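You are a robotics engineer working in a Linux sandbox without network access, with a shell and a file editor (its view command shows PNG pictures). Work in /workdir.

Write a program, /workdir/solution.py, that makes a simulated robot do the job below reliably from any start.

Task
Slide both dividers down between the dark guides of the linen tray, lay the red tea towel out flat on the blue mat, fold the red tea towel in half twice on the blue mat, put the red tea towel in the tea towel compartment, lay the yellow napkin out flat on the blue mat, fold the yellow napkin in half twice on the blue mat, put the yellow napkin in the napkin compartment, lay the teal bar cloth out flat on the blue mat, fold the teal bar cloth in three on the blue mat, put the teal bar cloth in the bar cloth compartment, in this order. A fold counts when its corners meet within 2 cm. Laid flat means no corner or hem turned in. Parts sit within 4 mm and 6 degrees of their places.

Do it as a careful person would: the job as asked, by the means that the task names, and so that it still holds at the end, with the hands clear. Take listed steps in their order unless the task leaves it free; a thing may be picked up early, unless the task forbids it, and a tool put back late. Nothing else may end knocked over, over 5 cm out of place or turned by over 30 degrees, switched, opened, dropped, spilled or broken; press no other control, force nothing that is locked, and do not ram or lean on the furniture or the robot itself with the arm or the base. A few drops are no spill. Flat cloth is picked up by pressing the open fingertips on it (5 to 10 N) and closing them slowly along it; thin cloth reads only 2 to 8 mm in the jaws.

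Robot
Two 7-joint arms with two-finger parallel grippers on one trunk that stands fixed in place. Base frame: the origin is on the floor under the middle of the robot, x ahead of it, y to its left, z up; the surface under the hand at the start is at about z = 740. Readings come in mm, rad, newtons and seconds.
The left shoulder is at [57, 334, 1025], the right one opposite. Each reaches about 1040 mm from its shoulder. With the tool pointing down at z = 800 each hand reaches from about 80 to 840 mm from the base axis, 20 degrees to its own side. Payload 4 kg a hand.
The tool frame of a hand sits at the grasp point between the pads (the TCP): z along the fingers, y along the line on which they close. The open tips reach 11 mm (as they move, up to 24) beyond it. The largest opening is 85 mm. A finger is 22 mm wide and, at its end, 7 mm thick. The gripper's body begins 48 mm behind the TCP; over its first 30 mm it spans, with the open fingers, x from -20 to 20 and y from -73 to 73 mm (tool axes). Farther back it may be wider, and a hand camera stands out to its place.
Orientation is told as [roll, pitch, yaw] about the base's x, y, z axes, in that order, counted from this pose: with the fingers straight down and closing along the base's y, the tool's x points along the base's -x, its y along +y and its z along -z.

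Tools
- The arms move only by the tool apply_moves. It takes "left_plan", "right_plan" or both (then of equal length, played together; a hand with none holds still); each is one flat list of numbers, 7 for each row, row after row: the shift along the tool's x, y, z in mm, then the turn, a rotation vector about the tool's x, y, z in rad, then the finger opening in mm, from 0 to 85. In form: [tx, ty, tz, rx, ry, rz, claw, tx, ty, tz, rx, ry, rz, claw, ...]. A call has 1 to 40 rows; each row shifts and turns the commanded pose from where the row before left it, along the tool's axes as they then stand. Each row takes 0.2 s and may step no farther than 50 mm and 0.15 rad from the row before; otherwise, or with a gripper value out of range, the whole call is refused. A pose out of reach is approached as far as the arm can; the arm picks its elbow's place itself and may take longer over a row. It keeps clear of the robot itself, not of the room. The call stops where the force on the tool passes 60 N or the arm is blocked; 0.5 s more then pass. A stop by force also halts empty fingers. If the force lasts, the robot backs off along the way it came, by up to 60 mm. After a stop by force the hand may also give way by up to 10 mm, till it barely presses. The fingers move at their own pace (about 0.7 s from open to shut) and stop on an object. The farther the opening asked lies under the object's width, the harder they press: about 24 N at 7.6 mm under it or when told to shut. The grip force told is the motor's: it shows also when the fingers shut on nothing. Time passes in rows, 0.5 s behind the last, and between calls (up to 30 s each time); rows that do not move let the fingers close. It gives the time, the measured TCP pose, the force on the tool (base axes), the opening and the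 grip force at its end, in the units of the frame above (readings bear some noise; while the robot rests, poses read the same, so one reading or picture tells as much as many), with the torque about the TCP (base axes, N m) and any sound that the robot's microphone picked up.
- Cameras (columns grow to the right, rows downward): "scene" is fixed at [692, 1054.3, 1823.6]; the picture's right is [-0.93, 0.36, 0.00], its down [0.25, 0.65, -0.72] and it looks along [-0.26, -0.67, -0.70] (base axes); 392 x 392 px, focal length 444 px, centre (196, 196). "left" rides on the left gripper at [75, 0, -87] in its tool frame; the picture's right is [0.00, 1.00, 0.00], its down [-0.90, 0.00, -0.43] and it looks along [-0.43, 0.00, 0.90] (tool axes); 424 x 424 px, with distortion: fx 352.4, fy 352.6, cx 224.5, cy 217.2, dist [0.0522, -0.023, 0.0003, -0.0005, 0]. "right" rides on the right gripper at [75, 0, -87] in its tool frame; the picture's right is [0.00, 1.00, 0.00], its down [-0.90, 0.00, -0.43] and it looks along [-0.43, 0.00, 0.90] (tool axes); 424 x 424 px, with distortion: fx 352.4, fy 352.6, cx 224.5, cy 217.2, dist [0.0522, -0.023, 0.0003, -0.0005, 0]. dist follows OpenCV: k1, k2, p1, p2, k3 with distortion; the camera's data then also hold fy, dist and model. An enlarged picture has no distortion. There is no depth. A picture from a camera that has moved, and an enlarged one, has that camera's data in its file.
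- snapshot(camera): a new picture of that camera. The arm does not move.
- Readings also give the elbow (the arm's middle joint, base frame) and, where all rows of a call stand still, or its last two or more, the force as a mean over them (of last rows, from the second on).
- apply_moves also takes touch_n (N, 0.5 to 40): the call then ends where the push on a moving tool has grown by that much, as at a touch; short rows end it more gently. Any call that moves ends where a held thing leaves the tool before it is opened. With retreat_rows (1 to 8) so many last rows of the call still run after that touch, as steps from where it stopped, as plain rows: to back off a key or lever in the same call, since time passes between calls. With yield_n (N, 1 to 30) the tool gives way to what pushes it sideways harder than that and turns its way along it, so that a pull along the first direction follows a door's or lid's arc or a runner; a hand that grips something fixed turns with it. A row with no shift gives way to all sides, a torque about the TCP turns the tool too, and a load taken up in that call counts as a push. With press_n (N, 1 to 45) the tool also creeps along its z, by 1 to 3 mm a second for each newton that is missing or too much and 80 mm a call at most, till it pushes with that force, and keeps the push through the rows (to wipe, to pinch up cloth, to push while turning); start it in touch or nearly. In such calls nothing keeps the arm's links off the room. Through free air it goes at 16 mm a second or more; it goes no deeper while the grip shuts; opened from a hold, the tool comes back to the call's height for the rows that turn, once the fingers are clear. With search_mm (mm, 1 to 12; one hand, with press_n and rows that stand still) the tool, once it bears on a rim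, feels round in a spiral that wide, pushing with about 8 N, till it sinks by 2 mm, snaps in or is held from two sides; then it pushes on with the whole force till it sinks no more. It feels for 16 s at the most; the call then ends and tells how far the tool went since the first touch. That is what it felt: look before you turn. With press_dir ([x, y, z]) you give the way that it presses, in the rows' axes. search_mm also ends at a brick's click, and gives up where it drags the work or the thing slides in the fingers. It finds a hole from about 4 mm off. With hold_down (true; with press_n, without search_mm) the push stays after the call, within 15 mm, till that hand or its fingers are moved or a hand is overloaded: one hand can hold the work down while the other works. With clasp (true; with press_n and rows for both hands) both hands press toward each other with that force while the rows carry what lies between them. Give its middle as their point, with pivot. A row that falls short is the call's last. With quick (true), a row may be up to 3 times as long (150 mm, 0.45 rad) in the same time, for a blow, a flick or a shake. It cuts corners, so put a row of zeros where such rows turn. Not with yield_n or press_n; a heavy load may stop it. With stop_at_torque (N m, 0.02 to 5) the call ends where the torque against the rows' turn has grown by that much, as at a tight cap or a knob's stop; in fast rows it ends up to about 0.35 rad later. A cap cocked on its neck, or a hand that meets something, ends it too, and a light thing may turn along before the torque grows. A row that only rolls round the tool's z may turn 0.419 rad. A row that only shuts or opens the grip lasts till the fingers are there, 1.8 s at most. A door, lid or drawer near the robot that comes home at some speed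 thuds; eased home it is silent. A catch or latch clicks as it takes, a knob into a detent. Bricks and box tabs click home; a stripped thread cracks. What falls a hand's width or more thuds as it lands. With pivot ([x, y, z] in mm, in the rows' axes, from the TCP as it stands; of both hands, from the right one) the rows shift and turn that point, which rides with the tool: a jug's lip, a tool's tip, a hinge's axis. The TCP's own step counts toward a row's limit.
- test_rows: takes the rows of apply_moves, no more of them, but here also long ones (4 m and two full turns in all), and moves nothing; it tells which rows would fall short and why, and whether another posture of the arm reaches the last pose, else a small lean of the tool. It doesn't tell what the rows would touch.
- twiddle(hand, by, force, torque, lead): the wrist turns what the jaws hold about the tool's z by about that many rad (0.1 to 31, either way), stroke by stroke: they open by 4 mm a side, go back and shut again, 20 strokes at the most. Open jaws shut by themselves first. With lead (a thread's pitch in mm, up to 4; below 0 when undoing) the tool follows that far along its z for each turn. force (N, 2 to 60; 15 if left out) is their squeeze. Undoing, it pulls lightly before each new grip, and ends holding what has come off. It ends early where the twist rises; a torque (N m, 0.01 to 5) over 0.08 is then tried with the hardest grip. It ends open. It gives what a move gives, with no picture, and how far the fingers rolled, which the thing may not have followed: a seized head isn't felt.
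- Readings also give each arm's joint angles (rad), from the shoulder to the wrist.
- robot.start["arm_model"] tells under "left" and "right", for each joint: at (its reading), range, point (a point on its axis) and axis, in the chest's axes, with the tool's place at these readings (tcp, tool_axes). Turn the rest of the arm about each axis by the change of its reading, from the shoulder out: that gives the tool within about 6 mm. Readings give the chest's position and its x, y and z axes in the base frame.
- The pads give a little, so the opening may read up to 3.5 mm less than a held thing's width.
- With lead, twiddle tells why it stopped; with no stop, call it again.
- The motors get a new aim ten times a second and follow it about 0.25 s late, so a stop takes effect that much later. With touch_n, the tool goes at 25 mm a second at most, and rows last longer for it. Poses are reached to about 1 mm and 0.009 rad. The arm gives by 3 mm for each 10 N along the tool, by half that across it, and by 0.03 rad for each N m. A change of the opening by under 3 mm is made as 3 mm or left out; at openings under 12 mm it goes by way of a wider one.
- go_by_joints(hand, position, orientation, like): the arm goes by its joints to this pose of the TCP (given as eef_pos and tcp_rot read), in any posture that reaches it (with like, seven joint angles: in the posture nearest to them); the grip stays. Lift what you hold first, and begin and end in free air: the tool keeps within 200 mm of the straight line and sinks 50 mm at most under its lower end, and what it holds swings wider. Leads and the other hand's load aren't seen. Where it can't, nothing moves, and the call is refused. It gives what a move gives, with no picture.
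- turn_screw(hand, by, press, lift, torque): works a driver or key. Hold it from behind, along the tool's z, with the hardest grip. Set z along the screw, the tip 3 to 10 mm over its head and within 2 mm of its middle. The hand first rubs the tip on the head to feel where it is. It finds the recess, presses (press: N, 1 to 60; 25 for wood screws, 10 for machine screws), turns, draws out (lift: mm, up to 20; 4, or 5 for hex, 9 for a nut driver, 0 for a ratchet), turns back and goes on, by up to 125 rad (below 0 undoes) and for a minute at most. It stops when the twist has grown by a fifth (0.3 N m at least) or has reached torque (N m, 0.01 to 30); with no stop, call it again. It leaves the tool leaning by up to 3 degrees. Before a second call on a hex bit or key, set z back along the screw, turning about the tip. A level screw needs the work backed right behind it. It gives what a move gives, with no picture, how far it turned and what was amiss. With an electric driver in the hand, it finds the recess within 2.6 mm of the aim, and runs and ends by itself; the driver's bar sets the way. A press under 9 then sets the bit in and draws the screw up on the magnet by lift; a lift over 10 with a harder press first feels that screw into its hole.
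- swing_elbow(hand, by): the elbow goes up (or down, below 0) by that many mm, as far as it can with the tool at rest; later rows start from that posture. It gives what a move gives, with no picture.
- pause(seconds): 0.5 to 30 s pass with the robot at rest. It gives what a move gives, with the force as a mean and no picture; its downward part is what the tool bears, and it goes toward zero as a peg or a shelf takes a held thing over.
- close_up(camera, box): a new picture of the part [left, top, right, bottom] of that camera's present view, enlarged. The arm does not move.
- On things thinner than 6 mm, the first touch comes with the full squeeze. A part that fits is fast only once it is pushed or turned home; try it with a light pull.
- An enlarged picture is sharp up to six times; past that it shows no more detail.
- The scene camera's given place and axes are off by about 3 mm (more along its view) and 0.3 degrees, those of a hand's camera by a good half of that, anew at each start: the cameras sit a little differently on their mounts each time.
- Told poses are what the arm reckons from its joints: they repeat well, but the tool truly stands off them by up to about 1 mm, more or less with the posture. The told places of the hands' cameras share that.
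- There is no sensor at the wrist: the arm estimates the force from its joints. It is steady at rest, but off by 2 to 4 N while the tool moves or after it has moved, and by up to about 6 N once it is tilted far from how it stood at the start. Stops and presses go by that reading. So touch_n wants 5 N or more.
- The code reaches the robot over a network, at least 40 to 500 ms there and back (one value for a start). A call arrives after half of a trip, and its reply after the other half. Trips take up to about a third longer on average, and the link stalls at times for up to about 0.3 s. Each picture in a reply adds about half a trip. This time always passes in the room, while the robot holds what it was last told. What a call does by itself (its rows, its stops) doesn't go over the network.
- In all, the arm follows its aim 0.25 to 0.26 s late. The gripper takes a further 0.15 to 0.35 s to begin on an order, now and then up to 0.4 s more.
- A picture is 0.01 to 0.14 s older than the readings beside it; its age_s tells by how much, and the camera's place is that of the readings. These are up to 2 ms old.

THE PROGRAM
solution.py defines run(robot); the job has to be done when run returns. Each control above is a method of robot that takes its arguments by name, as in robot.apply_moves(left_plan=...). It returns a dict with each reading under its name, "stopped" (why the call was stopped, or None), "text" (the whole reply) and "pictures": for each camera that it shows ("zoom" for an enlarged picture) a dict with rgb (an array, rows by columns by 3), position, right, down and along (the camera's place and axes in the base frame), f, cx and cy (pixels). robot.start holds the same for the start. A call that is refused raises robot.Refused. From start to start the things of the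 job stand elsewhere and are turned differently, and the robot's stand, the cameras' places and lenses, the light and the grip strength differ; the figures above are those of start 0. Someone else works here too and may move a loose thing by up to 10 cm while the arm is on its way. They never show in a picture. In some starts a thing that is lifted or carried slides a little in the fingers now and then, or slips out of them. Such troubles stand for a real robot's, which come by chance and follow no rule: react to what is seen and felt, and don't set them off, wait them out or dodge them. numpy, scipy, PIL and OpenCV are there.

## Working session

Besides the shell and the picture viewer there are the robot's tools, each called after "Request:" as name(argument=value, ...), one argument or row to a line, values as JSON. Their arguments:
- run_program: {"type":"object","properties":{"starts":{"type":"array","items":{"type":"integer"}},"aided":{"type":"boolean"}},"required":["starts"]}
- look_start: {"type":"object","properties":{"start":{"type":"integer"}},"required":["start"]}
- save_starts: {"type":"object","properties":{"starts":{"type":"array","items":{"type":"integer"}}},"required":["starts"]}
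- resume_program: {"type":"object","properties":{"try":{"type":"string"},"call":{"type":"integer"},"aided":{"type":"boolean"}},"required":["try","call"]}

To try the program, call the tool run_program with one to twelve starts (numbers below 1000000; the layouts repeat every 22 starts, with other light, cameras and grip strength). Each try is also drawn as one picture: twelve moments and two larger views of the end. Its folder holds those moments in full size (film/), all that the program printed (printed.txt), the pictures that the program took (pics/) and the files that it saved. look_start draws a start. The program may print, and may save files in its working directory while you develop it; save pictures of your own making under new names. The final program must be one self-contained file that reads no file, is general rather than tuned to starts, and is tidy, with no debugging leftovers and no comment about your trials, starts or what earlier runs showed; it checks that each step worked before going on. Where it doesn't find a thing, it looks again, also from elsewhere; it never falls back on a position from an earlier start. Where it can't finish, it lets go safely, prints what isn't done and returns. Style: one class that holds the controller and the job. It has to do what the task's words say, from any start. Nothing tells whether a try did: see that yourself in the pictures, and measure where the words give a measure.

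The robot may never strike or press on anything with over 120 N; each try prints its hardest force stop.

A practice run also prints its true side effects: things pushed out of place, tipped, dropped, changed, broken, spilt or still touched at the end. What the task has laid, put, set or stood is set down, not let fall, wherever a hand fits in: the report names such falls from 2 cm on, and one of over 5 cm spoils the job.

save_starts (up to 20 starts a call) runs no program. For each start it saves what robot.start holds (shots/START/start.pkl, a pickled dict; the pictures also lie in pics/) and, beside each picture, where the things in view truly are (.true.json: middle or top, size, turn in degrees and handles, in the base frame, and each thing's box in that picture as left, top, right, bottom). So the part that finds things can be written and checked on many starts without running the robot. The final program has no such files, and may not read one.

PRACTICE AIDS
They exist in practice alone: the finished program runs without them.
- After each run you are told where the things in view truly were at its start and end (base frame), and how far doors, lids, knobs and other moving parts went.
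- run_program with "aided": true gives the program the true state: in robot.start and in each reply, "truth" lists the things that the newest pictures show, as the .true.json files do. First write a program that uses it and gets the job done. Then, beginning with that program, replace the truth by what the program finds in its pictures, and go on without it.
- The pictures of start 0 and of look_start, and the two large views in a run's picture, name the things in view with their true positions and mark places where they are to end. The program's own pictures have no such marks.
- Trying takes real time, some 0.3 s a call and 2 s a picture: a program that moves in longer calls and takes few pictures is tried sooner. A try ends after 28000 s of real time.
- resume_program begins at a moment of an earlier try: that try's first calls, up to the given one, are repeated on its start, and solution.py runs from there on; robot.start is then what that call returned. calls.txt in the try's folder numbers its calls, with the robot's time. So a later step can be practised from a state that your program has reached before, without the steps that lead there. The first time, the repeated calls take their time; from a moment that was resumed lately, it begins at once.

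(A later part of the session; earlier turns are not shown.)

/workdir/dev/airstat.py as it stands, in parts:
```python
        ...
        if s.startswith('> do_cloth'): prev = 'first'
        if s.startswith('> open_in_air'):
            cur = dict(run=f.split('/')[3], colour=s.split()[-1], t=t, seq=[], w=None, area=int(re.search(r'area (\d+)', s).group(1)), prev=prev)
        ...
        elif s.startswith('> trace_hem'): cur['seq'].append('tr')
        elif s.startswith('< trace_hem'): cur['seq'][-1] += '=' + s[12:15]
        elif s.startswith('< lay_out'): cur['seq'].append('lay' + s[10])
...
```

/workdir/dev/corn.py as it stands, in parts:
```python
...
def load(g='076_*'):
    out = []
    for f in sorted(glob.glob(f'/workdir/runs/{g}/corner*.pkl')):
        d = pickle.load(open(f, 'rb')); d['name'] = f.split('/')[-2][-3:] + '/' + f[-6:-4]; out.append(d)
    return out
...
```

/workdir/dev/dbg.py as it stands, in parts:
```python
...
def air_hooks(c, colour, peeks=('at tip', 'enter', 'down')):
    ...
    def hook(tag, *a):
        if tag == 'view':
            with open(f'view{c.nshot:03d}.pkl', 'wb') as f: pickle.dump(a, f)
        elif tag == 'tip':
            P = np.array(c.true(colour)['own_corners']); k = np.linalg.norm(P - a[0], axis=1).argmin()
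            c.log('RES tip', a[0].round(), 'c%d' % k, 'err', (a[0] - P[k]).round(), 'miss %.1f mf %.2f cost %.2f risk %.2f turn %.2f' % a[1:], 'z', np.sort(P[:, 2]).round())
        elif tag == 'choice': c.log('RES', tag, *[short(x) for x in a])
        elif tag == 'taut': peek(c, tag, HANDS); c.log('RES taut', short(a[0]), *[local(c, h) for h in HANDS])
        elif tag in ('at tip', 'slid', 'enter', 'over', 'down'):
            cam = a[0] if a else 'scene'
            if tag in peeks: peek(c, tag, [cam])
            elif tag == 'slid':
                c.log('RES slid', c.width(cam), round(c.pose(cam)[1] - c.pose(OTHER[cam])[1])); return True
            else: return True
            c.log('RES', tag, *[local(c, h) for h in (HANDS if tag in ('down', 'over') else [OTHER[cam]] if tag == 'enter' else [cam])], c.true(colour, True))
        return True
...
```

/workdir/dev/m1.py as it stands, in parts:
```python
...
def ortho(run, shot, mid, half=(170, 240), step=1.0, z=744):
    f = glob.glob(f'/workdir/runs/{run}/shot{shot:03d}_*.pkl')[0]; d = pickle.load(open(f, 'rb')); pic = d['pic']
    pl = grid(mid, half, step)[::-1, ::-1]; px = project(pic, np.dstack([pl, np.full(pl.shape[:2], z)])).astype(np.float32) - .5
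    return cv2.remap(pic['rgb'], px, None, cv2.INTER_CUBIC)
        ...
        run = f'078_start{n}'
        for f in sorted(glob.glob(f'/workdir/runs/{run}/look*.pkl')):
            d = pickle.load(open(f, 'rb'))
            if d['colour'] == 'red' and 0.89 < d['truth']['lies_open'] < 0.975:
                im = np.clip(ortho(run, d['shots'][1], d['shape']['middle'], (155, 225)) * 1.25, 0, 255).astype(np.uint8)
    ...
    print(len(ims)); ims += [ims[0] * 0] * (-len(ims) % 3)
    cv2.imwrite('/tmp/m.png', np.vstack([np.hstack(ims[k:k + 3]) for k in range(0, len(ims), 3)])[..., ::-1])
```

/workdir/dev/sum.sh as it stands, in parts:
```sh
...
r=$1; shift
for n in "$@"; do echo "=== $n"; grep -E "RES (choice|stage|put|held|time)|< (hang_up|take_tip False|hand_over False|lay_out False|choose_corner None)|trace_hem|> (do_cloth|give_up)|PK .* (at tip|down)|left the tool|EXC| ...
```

```bash
cd /workdir/dev; cat > m4.py <<'E'
from m1 import *
ims = []
for run in sorted(glob.glob('/workdir/runs/07[78]_*')):
    run = run.split('/')[3]; L = open(f'/workdir/runs/{run}/log.txt').read().split('\n')
    for i, l in enumerate(L):
        m = re.search(r'RES stage red (none|0) \((0\.\d+|1\.0)', l)
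        if not m or float(m.group(2)) < 0.6: continue
        back = L[max(0, i - 70):i]
        pk = [b for b in back if 'lay_out down' in b]
        if not pk or any('> lift_in_half' in b for b in back[back.index(pk[-1]):]): continue
        j = max(k for k in range(i) if '> lay_out' in L[k]); taut = [b.split('taut ')[1] for b in L[j:i] if 'RES taut' in b]
        k0 = max(k for k in range(i) if '> open_in_air' in L[k]); ntr = sum('< trace_hem' in b for b in L[k0:i])
        print(run[:3], run[9:], m.group(2), L[j].split('lay_out ')[1], 'traces', ntr, taut, pk[-1].split('down ')[1].split(' (')[0])
        if float(m.group(2)) < 0.95:
            n = int(pk[-1].split('PK ')[1].split()[0])
            d = [d for d in (pickle.load(open(f, 'rb')) for f in sorted(glob.glob(f'/workdir/runs/{run}/look*.pkl'))) if d['truth']['lies_open'] == float(m.group(2))][0]
            im = np.clip(ortho(run, d['shots'][1], d['shape']['middle'], (165, 232), 1.5) * 1.25, 0, 255).astype(np.uint8)[..., ::-1].copy()
            cv2.putText(im, f"{run[9:]} {m.group(2)} tracer {L[j].split('lay_out ')[1][0]}", (5, 14), 0, .5, (255, 255, 255), 1)
            ims.append(np.hstack([cv2.resize(cv2.imread(f'/workdir/runs/{run}/peek{n - 1:02d}.png'), (220, 220)), im[:220], cv2.resize(cv2.imread(f'/workdir/runs/{run}/peek{n:02d}.png'), (220, 220))]))
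ims += [ims[0] * 0] * (-len(ims) % 2)
cv2.imwrite('/tmp/m.png', np.vstack([np.hstack(ims[k:k + 2]) for k in range(0, len(ims), 2)]))
E
python3 m4.py | sort -k3,3
```

```text
078 175 0.64 right red 0.58 traces 1 ['365.41', '374.03'] l w1.4 c2 [19, 0, -2] r w2.2 c1 [-30, 102, 95]
078 186 0.71 right red 0 traces 2 ['372.05', '379.56'] l w1.6 c0 [16, 0, -21] r w1.9 c3 [-23, 69, 66]
078 189 0.77 right red 0 traces 2 ['365.82', '372.09'] l w1.9 c0 [10, 1, -29] r w2.2 c3 [-4, 39, 53]
078 173 0.88 right red 0 traces 2 ['356.34', '369.31'] l w2.0 c3 [28, 19, -6] r w2.0 c0 [26, 5, -25]
077 158 0.9 left red 0 traces 2 ['346.67', '349.23'] l w1.9 c0 [35, 14, -22] r w1.9 c3 [30, 3, 3]
078 177 0.9 right red 0 traces 2 ['353.02', '364.81'] l w1.5 c1 [46, 0, 2] r w2.1 c2 [32, -8, -27]
078 186 0.94 right red 0 traces 2 ['359.97', '370.80'] l w1.6 c1 [11, 12, -2] r w1.9 c2 [42, 2, -18]
078 189 0.94 right red 0 traces 2 ['355.87', '366.13'] l w1.9 c0 [27, 1, -11] r w1.9 c3 [26, 9, -14]
077 158 0.96 right red 0 traces 2 ['338.97', '346.80'] l w1.6 c0 [15, 13, -8] r w1.9 c3 [65, 6, -9]
078 169 0.96 left red 0.99 traces 1 ['337.45', '352.20'] l w1.6 c0 [31, 9, -8] r w1.9 c3 [19, -1, 2]
078 189 0.96 left red 0.79 traces 1 ['341.76', '350.06'] l w1.9 c3 [2, 0, -17] r w1.5 c0 [20, 0, -23]
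078 172 0.97 right red 0 traces 2 ['377.85', '382.32'] l w2.0 c1 [48, 3, -11] r w1.7 c2 [22, 0, -4]
078 186 0.97 right red 0 traces 2 ['355.00', '370.57'] l w1.6 c3 [29, -1, 2] r w1.9 c0 [32, 11, -45]
078 189 0.97 left red 0.87 traces 1 ['343.64', '354.26'] l w1.9 c1 [37, 10, -5] r w1.5 c2 [15, -1, 21]
078 189 0.97 left red 0.93 traces 1 ['342.97', '348.10'] l w1.9 c1 [33, 2, -3] r w1.5 c2 [16, 0, 2]
077 165 0.98 left red 0.65 traces 2 ['345.99', '353.39'] l w1.5 c1 [22, 0, -20] r w1.5 c2 [18, 0, -16]
077 165 0.98 left red 0.87 traces 1 ['329.76', '344.42'] l w1.5 c1 [13, -1, -21] r w1.5 c2 [13, -1, -18]
077 165 0.98 right red 0 traces 2 ['366.08', '374.10'] l w1.5 c0 [17, 0, -26] r w2.0 c3 [19, 0, -15]
078 170 0.98 right red 0 traces 2 ['369.89', '372.61'] l w2.0 c1 [20, 0, -15] r w2.0 c2 [24, -7, -18]
078 173 0.98 right red 0 traces 2 ['344.23', '347.91'] l w1.7 c0 [19, 1, -13] r w2.0 c3 [49, -3, -13]
078 177 0.98 right red 0 traces 2 ['367.61', '367.11'] l w1.5 c1 [29, 6, -7] r w2.1 c2 [29, 15, 13]
077 158 0.99 right red 0 traces 2 ['364.15', '367.82'] l w1.6 c3 [23, 0, -10] r w1.6 c0 [28, 4, -29]
077 161 0.99 right red 0 traces 2 ['363.17', '368.95'] l w2.0 c1 [18, -1, -17] r w2.0 c2 [22, 0, -31]
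077 161 0.99 right red 0 traces 2 ['367.23', '369.95'] l w1.6 c0 [19, -1, -5] r w2.0 c3 [39, 0, -9]
077 163 0.99 right red 0 traces 2 ['369.30', '372.61'] l w1.6 c0 [25, 4, -16] r w2.0 c3 [27, 3, -15]
078 171 0.99 right red 0 traces 2 ['365.25', '371.23'] l w1.7 c0 [13, 0, -11] r w1.7 c3 [23, 6, -39]
078 175 0.99 right red 0 traces 2 ['368.28', '370.92'] l w1.4 c0 [18, 0, -21] r w1.4 c3 [22, 0, -19]
078 169 1.0 right red 0 traces 2 ['371.33', '372.50'] l w1.6 c0 [17, 1, -12] r w1.6 c3 [32, 1, -17]
078 175 1.0 right red 0 traces 2 ['364.51', '370.22'] l w1.4 c1 [23, -1, -8] r w1.4 c2 [31, 4, -30]
078 177 1.0 right red 0 traces 2 ['367.48', '370.09'] l w1.5 c2 [12, 0, -18] r w2.1 c1 [22, 0, -22]
```

View /tmp/m.png

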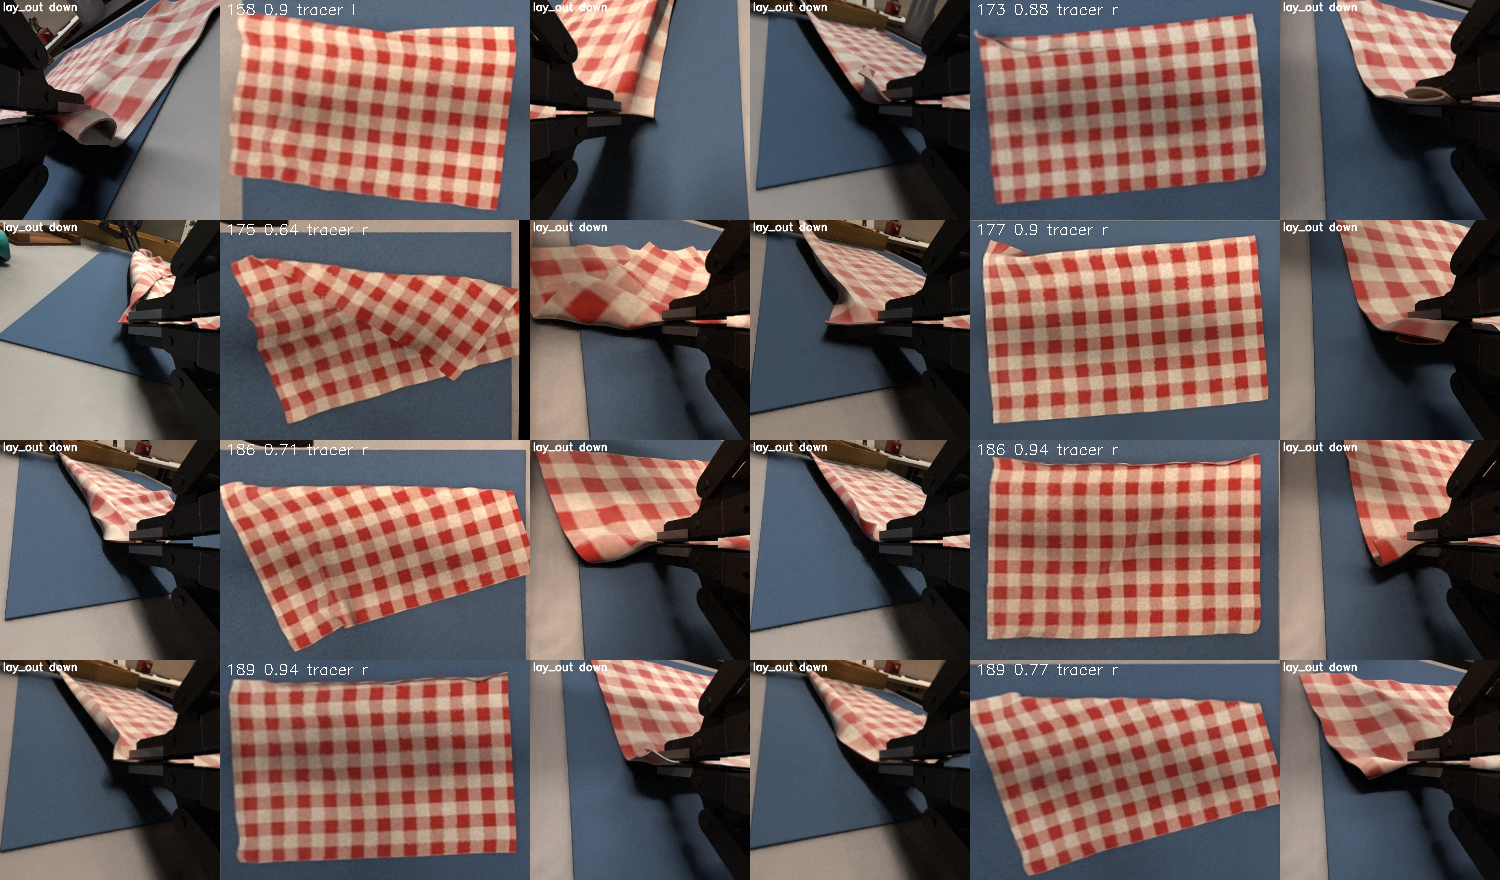

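```bash
cd /workdir; wc -l dev/p*.py; cat dev/build.sh; cat solution.py; cat dev/p6_flow.py
```

```text
   459 dev/p1_head.py
   321 dev/p2_core.py
   353 dev/p3_tray.py
   434 dev/p4_cloth.py
   180 dev/p5_fold.py
   158 dev/p6_flow.py
    13 dev/peeks.py
    22 dev/puts.py
    26 dev/puts2.py
    12 dev/puts3.py
  1978 total
#!/bin/bash
cd /workdir/dev && cat p[0-9]_*.py > job.py && python3 -c "import job"
import sys; sys.path.insert(0, '/workdir/dev')
from dbg import *
def run(robot):
    n = start_number(); c = Debug(robot); flow_hooks(c, 4700, peeks=('down', 'end'))
    def go():
        c.set_up()
        for slot in SLOTS:
            if not c.carry_out('divider', c.fit_divider, slot): return
        save_state(c)
        try:
            for colour in (('red', 'yellow', 'teal') if n % 2 else ('yellow', 'teal', 'red')):
                c.log('RES done', colour, c.carry_out(colour, c.do_cloth, colour))
        except TimeUp: c.log('RES time up'); c.stack = []; c.give_up_hold()
    guarded(c, go)
    # ------------------------------------------------------------------ the job

    # A check weighs each flaw against its limit.  The limits widen by `leeway` when a cloth is overdue.

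    def flat_quad(self, shape, colour, leeway):
        """The corners of a cloth that lies flat on the mat, else None."""
        size, (quad, misfit) = np.array(CLOTHS[colour]["size"]), quad_of(shape["outline"])
        sides = np.sort(np.linalg.norm(quad - np.roll(quad, 1, 0), axis=1))
        blunt = max(np.linalg.norm(shape["outline"] - corner, axis=1).min() for corner in quad)
        flaws = np.array([350 * abs(1 - shape["area"] / size.prod()), 1.4 * misfit, 1.3 * blunt,
                          np.abs(np.repeat(np.sort(size), 2) - sides).max()]) / CLOTHS[colour]["crinkle"]
        self.hook("flaws", list(flaws))
        return quad if max(flaws) < 1 + leeway / 4 and self.on_mat(quad, 8 + 25 * leeway).all() else None

    def folded_quad(self, shape, size, leeway):
        """The corners of a folded cloth whose leaves lie square on each other, else None."""
        quad, misfit = quad_of(shape["outline"])
        flaws = [abs(0.985 - shape["area"] / size.prod()) / 0.05, misfit / 11.5, excess_of(shape["outline"], size) / 8]
        self.hook("flaws", flaws)
        return quad if max(flaws) < 1 + leeway else None

    def quad_in_tray(self, pic, colour, size, leeway):
        """The corners of a folded cloth that lies square in its compartment, else None."""
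        places = grid(self.compartment(colour), (120, 170))
        tint, seen = sample(pic, places, self.level + 12)
        sure = colour_masks(tint, colour)[1] & seen
        inside = (places - self.tray[:2]) @ box_axes(self.tray)[:2, :2]
        maybe = unlike_bamboo(tint, colour) & seen & (np.abs(inside) < INSIDE / 2 + 6).all(-1) & (distance_to(sure) < 26)
        patch = ndimage.binary_opening(ndimage.binary_fill_holes(ndimage.binary_closing(sure | maybe, iterations=2)), np.ones((15, 15)))
        if (patch & sure).sum() < 2000:
            return None
        patch = main_part(patch, sure)
        outline, (low, high), (along, across) = outline_of(patch, places), CLOTHS[colour]["compartment"], inside[patch].T
        beyond = max(low - along.min(), along.max() - high, np.abs(across).max() - INSIDE[1] / 2)
        flaws = [abs(0.975 - patch.sum() / size.prod()) / 0.14, excess_of(outline, size) / 23, beyond / 8]
        self.hook("put", flaws)
        return quad_of(outline)[0] if max(flaws) < 1 + leeway else None

    def corners_meet(self, colour, quad, leeway):
        """Whether the corners of a twice folded cloth lie together.  The view is as slant as the tray's walls allow."""
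        ends = self.ends_of(quad, -LEFTWARD)
        tip, axes = ends[1], np.array([unit(ends[0] - ends[1]), unit(ends[3] - ends[1])])
        room, z = np.full(2, np.inf), self.level + 4
        if depth_in(footprint(self.tray, TRAY), tip) > 0:
            room, z = axes @ (tip - self.compartment(colour)) + [np.ptp(CLOTHS[colour]["compartment"]) / 2, INSIDE[1] / 2], z + 6
        eye = tip - 165 * np.clip(room / 50, (0.2, 0.3), (0.55, 1)) @ axes
        out = unit(eye - tip)
        pose = pose_at(eye - 96 * out, self.level + 80, wrapped(bearing(-out)) - 2 * np.pi, 0.2 * out)
        self.travel(eased({"right": pose})[0], 85)
        corners = np.array(leaf_corners(self.close_up("right", np.r_[tip + 18 * axes.sum(0), z], 52), colour, tip, axes, z))
        spread = np.linalg.norm(corners[:, None] - corners, axis=2).max() if len(corners) else np.inf
        self.hook("meet", spread, tip, axes, z)
        return spread < 19.5 + 6 * leeway

    def is_put_away(self, colour, size, leeway):
        """Whether the folded cloth lies in its compartment, with its leaves square on each other."""
        for shift, yaw in ((50, np.pi - OUTWARD), (-50, -OUTWARD)):
            self.travel(eased({"right": pose_at(self.compartment(colour) + [0, shift], self.level + 260, yaw)})[0], 85)
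            quad = self.quad_in_tray(self.picture("right"), colour, size, leeway)
            if quad is None:
                return False
        return CLOTHS[colour]["leaves"] == 3 or self.corners_meet(colour, quad, leeway)

    def put_away(self, colour, quad):
        """Take the folded cloth a step toward its compartment.  True once it has been set down there."""
        if self.tray_has_moved():
            self.find_tray()
        if CLOTHS[colour]["leaves"] == 3:
            return self.carry_strip(colour, quad)
        quad = self.facing(quad, LEFTWARD)
        room = quad[2:, 1].mean() - footprint(self.tray, TRAY)[:, 1].max()
        if room < 160:
            self.slide("left", quad[:2].mean(0) - 30 * LEFTWARD, quad[1] - quad[0], (178 - room) * LEFTWARD)
            return False
        return self.carry(colour, quad)

    def fold_and_put_away(self, colour, leeway):
        """Fold a cloth that has been laid on the mat, and put it away.  True if it ends neat in its compartment.

        After each step, its outline on the mat tells whether the step is done, or can be tried again, or has spoilt it."""
        cloth = CLOTHS[colour]
        whole = np.array(cloth["size"])
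        if cloth["leaves"] == 3:
            steps = [(whole, self.fold_in_three)]
            folded, slack = whole / [1, 3] + [0, cloth["thickness"]], leeway + 0.6
        else:
            steps = [(whole, self.lift_in_half), (whole / [1, 2], lambda quad: self.fold_end_over(colour, quad))]
            folded, slack = whole / 2, leeway + 0.8
        steps.append((folded, lambda quad: self.put_away(colour, quad)))
        stages, tries = [0], np.zeros(len(steps))
        while tries.max() < 4:
            self.unwind()
            shape = self.look_at_mat(colour)
            if shape is None or not shape["whole"]:
                return False
            quads = {stage: self.folded_quad(shape, steps[stage][0], slack + 0.3 * (tries[stage] > 0)) if stage
                     else self.flat_quad(shape, colour, leeway) for stage in stages}
            stage = next((stage for stage in stages if quads[stage] is not None), None)
            self.hook("stage", stage, quads.get(stage))
            if stage is None or stage == 2 and not self.corners_meet(colour, quads[stage], leeway):
                self.last_seen = shape
                return False
            if steps[stage][1](quads[stage]):
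                return self.is_put_away(colour, folded, leeway)
            tries[stage] += 1
            stages = range(stage, min(stage + 2, len(steps)))
        return False

    def spent(self):
        return (time.time() - self.begun) / PATIENCE

    def do_cloth(self, colour):
        """Spread a cloth, fold it and put it away, beginning anew whenever it does not come out neat."""
        self.last_seen = None
        while self.spent() < 1:
            self.unwind()
            shape, self.last_seen = self.last_seen or self.find_cloth(colour), None
            if not self.open_in_air(shape, colour):
                self.give_up_hold()
            overdue = (self.spent() - CLOTHS[colour]["due"]) / max(1 - self.spent(), 0.01)
            if self.fold_and_put_away(colour, np.clip(0.65 * overdue, 0, 2)):
                return
        raise RuntimeError("time is up before it has come out neat")

    def set_up(self):
        for hand in HANDS:
            self.take_posture(hand)
        self.find_mat()
        self.find_tray()

    def carry_out(self, name, step, *arguments):
        """Do a step, beginning anew with empty hands after a mishap.  True once it is done."""
        for _ in range(5):
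            try:
                step(*arguments)
                return True
            except Exception as trouble:
                print(f"Trouble in {name}: {trouble}.")
                self.give_up_hold()
            if self.spent() > 1:
                break
        return False

    def run(self):
        steps = [("finding the mat and the tray", self.set_up)]
        steps += [(f"fitting divider {number}", self.fit_divider, slot) for number, slot in enumerate(SLOTS, 1)]
        steps += [(f"folding and putting away the {cloth['name']}", self.do_cloth, colour) for colour, cloth in CLOTHS.items()]
        while steps and self.carry_out(*steps[0]):
            steps.pop(0)
        self.travel({hand: self.rest_pose(hand) for hand in HANDS}, 85)
        if steps:
            print(f"Not done: {'; '.join(step[0] for step in steps)}.")
        else:
            print("The dividers are in, and the three cloths lie folded in their compartments.")


def run(robot):
    LinenJob(robot).run()
```

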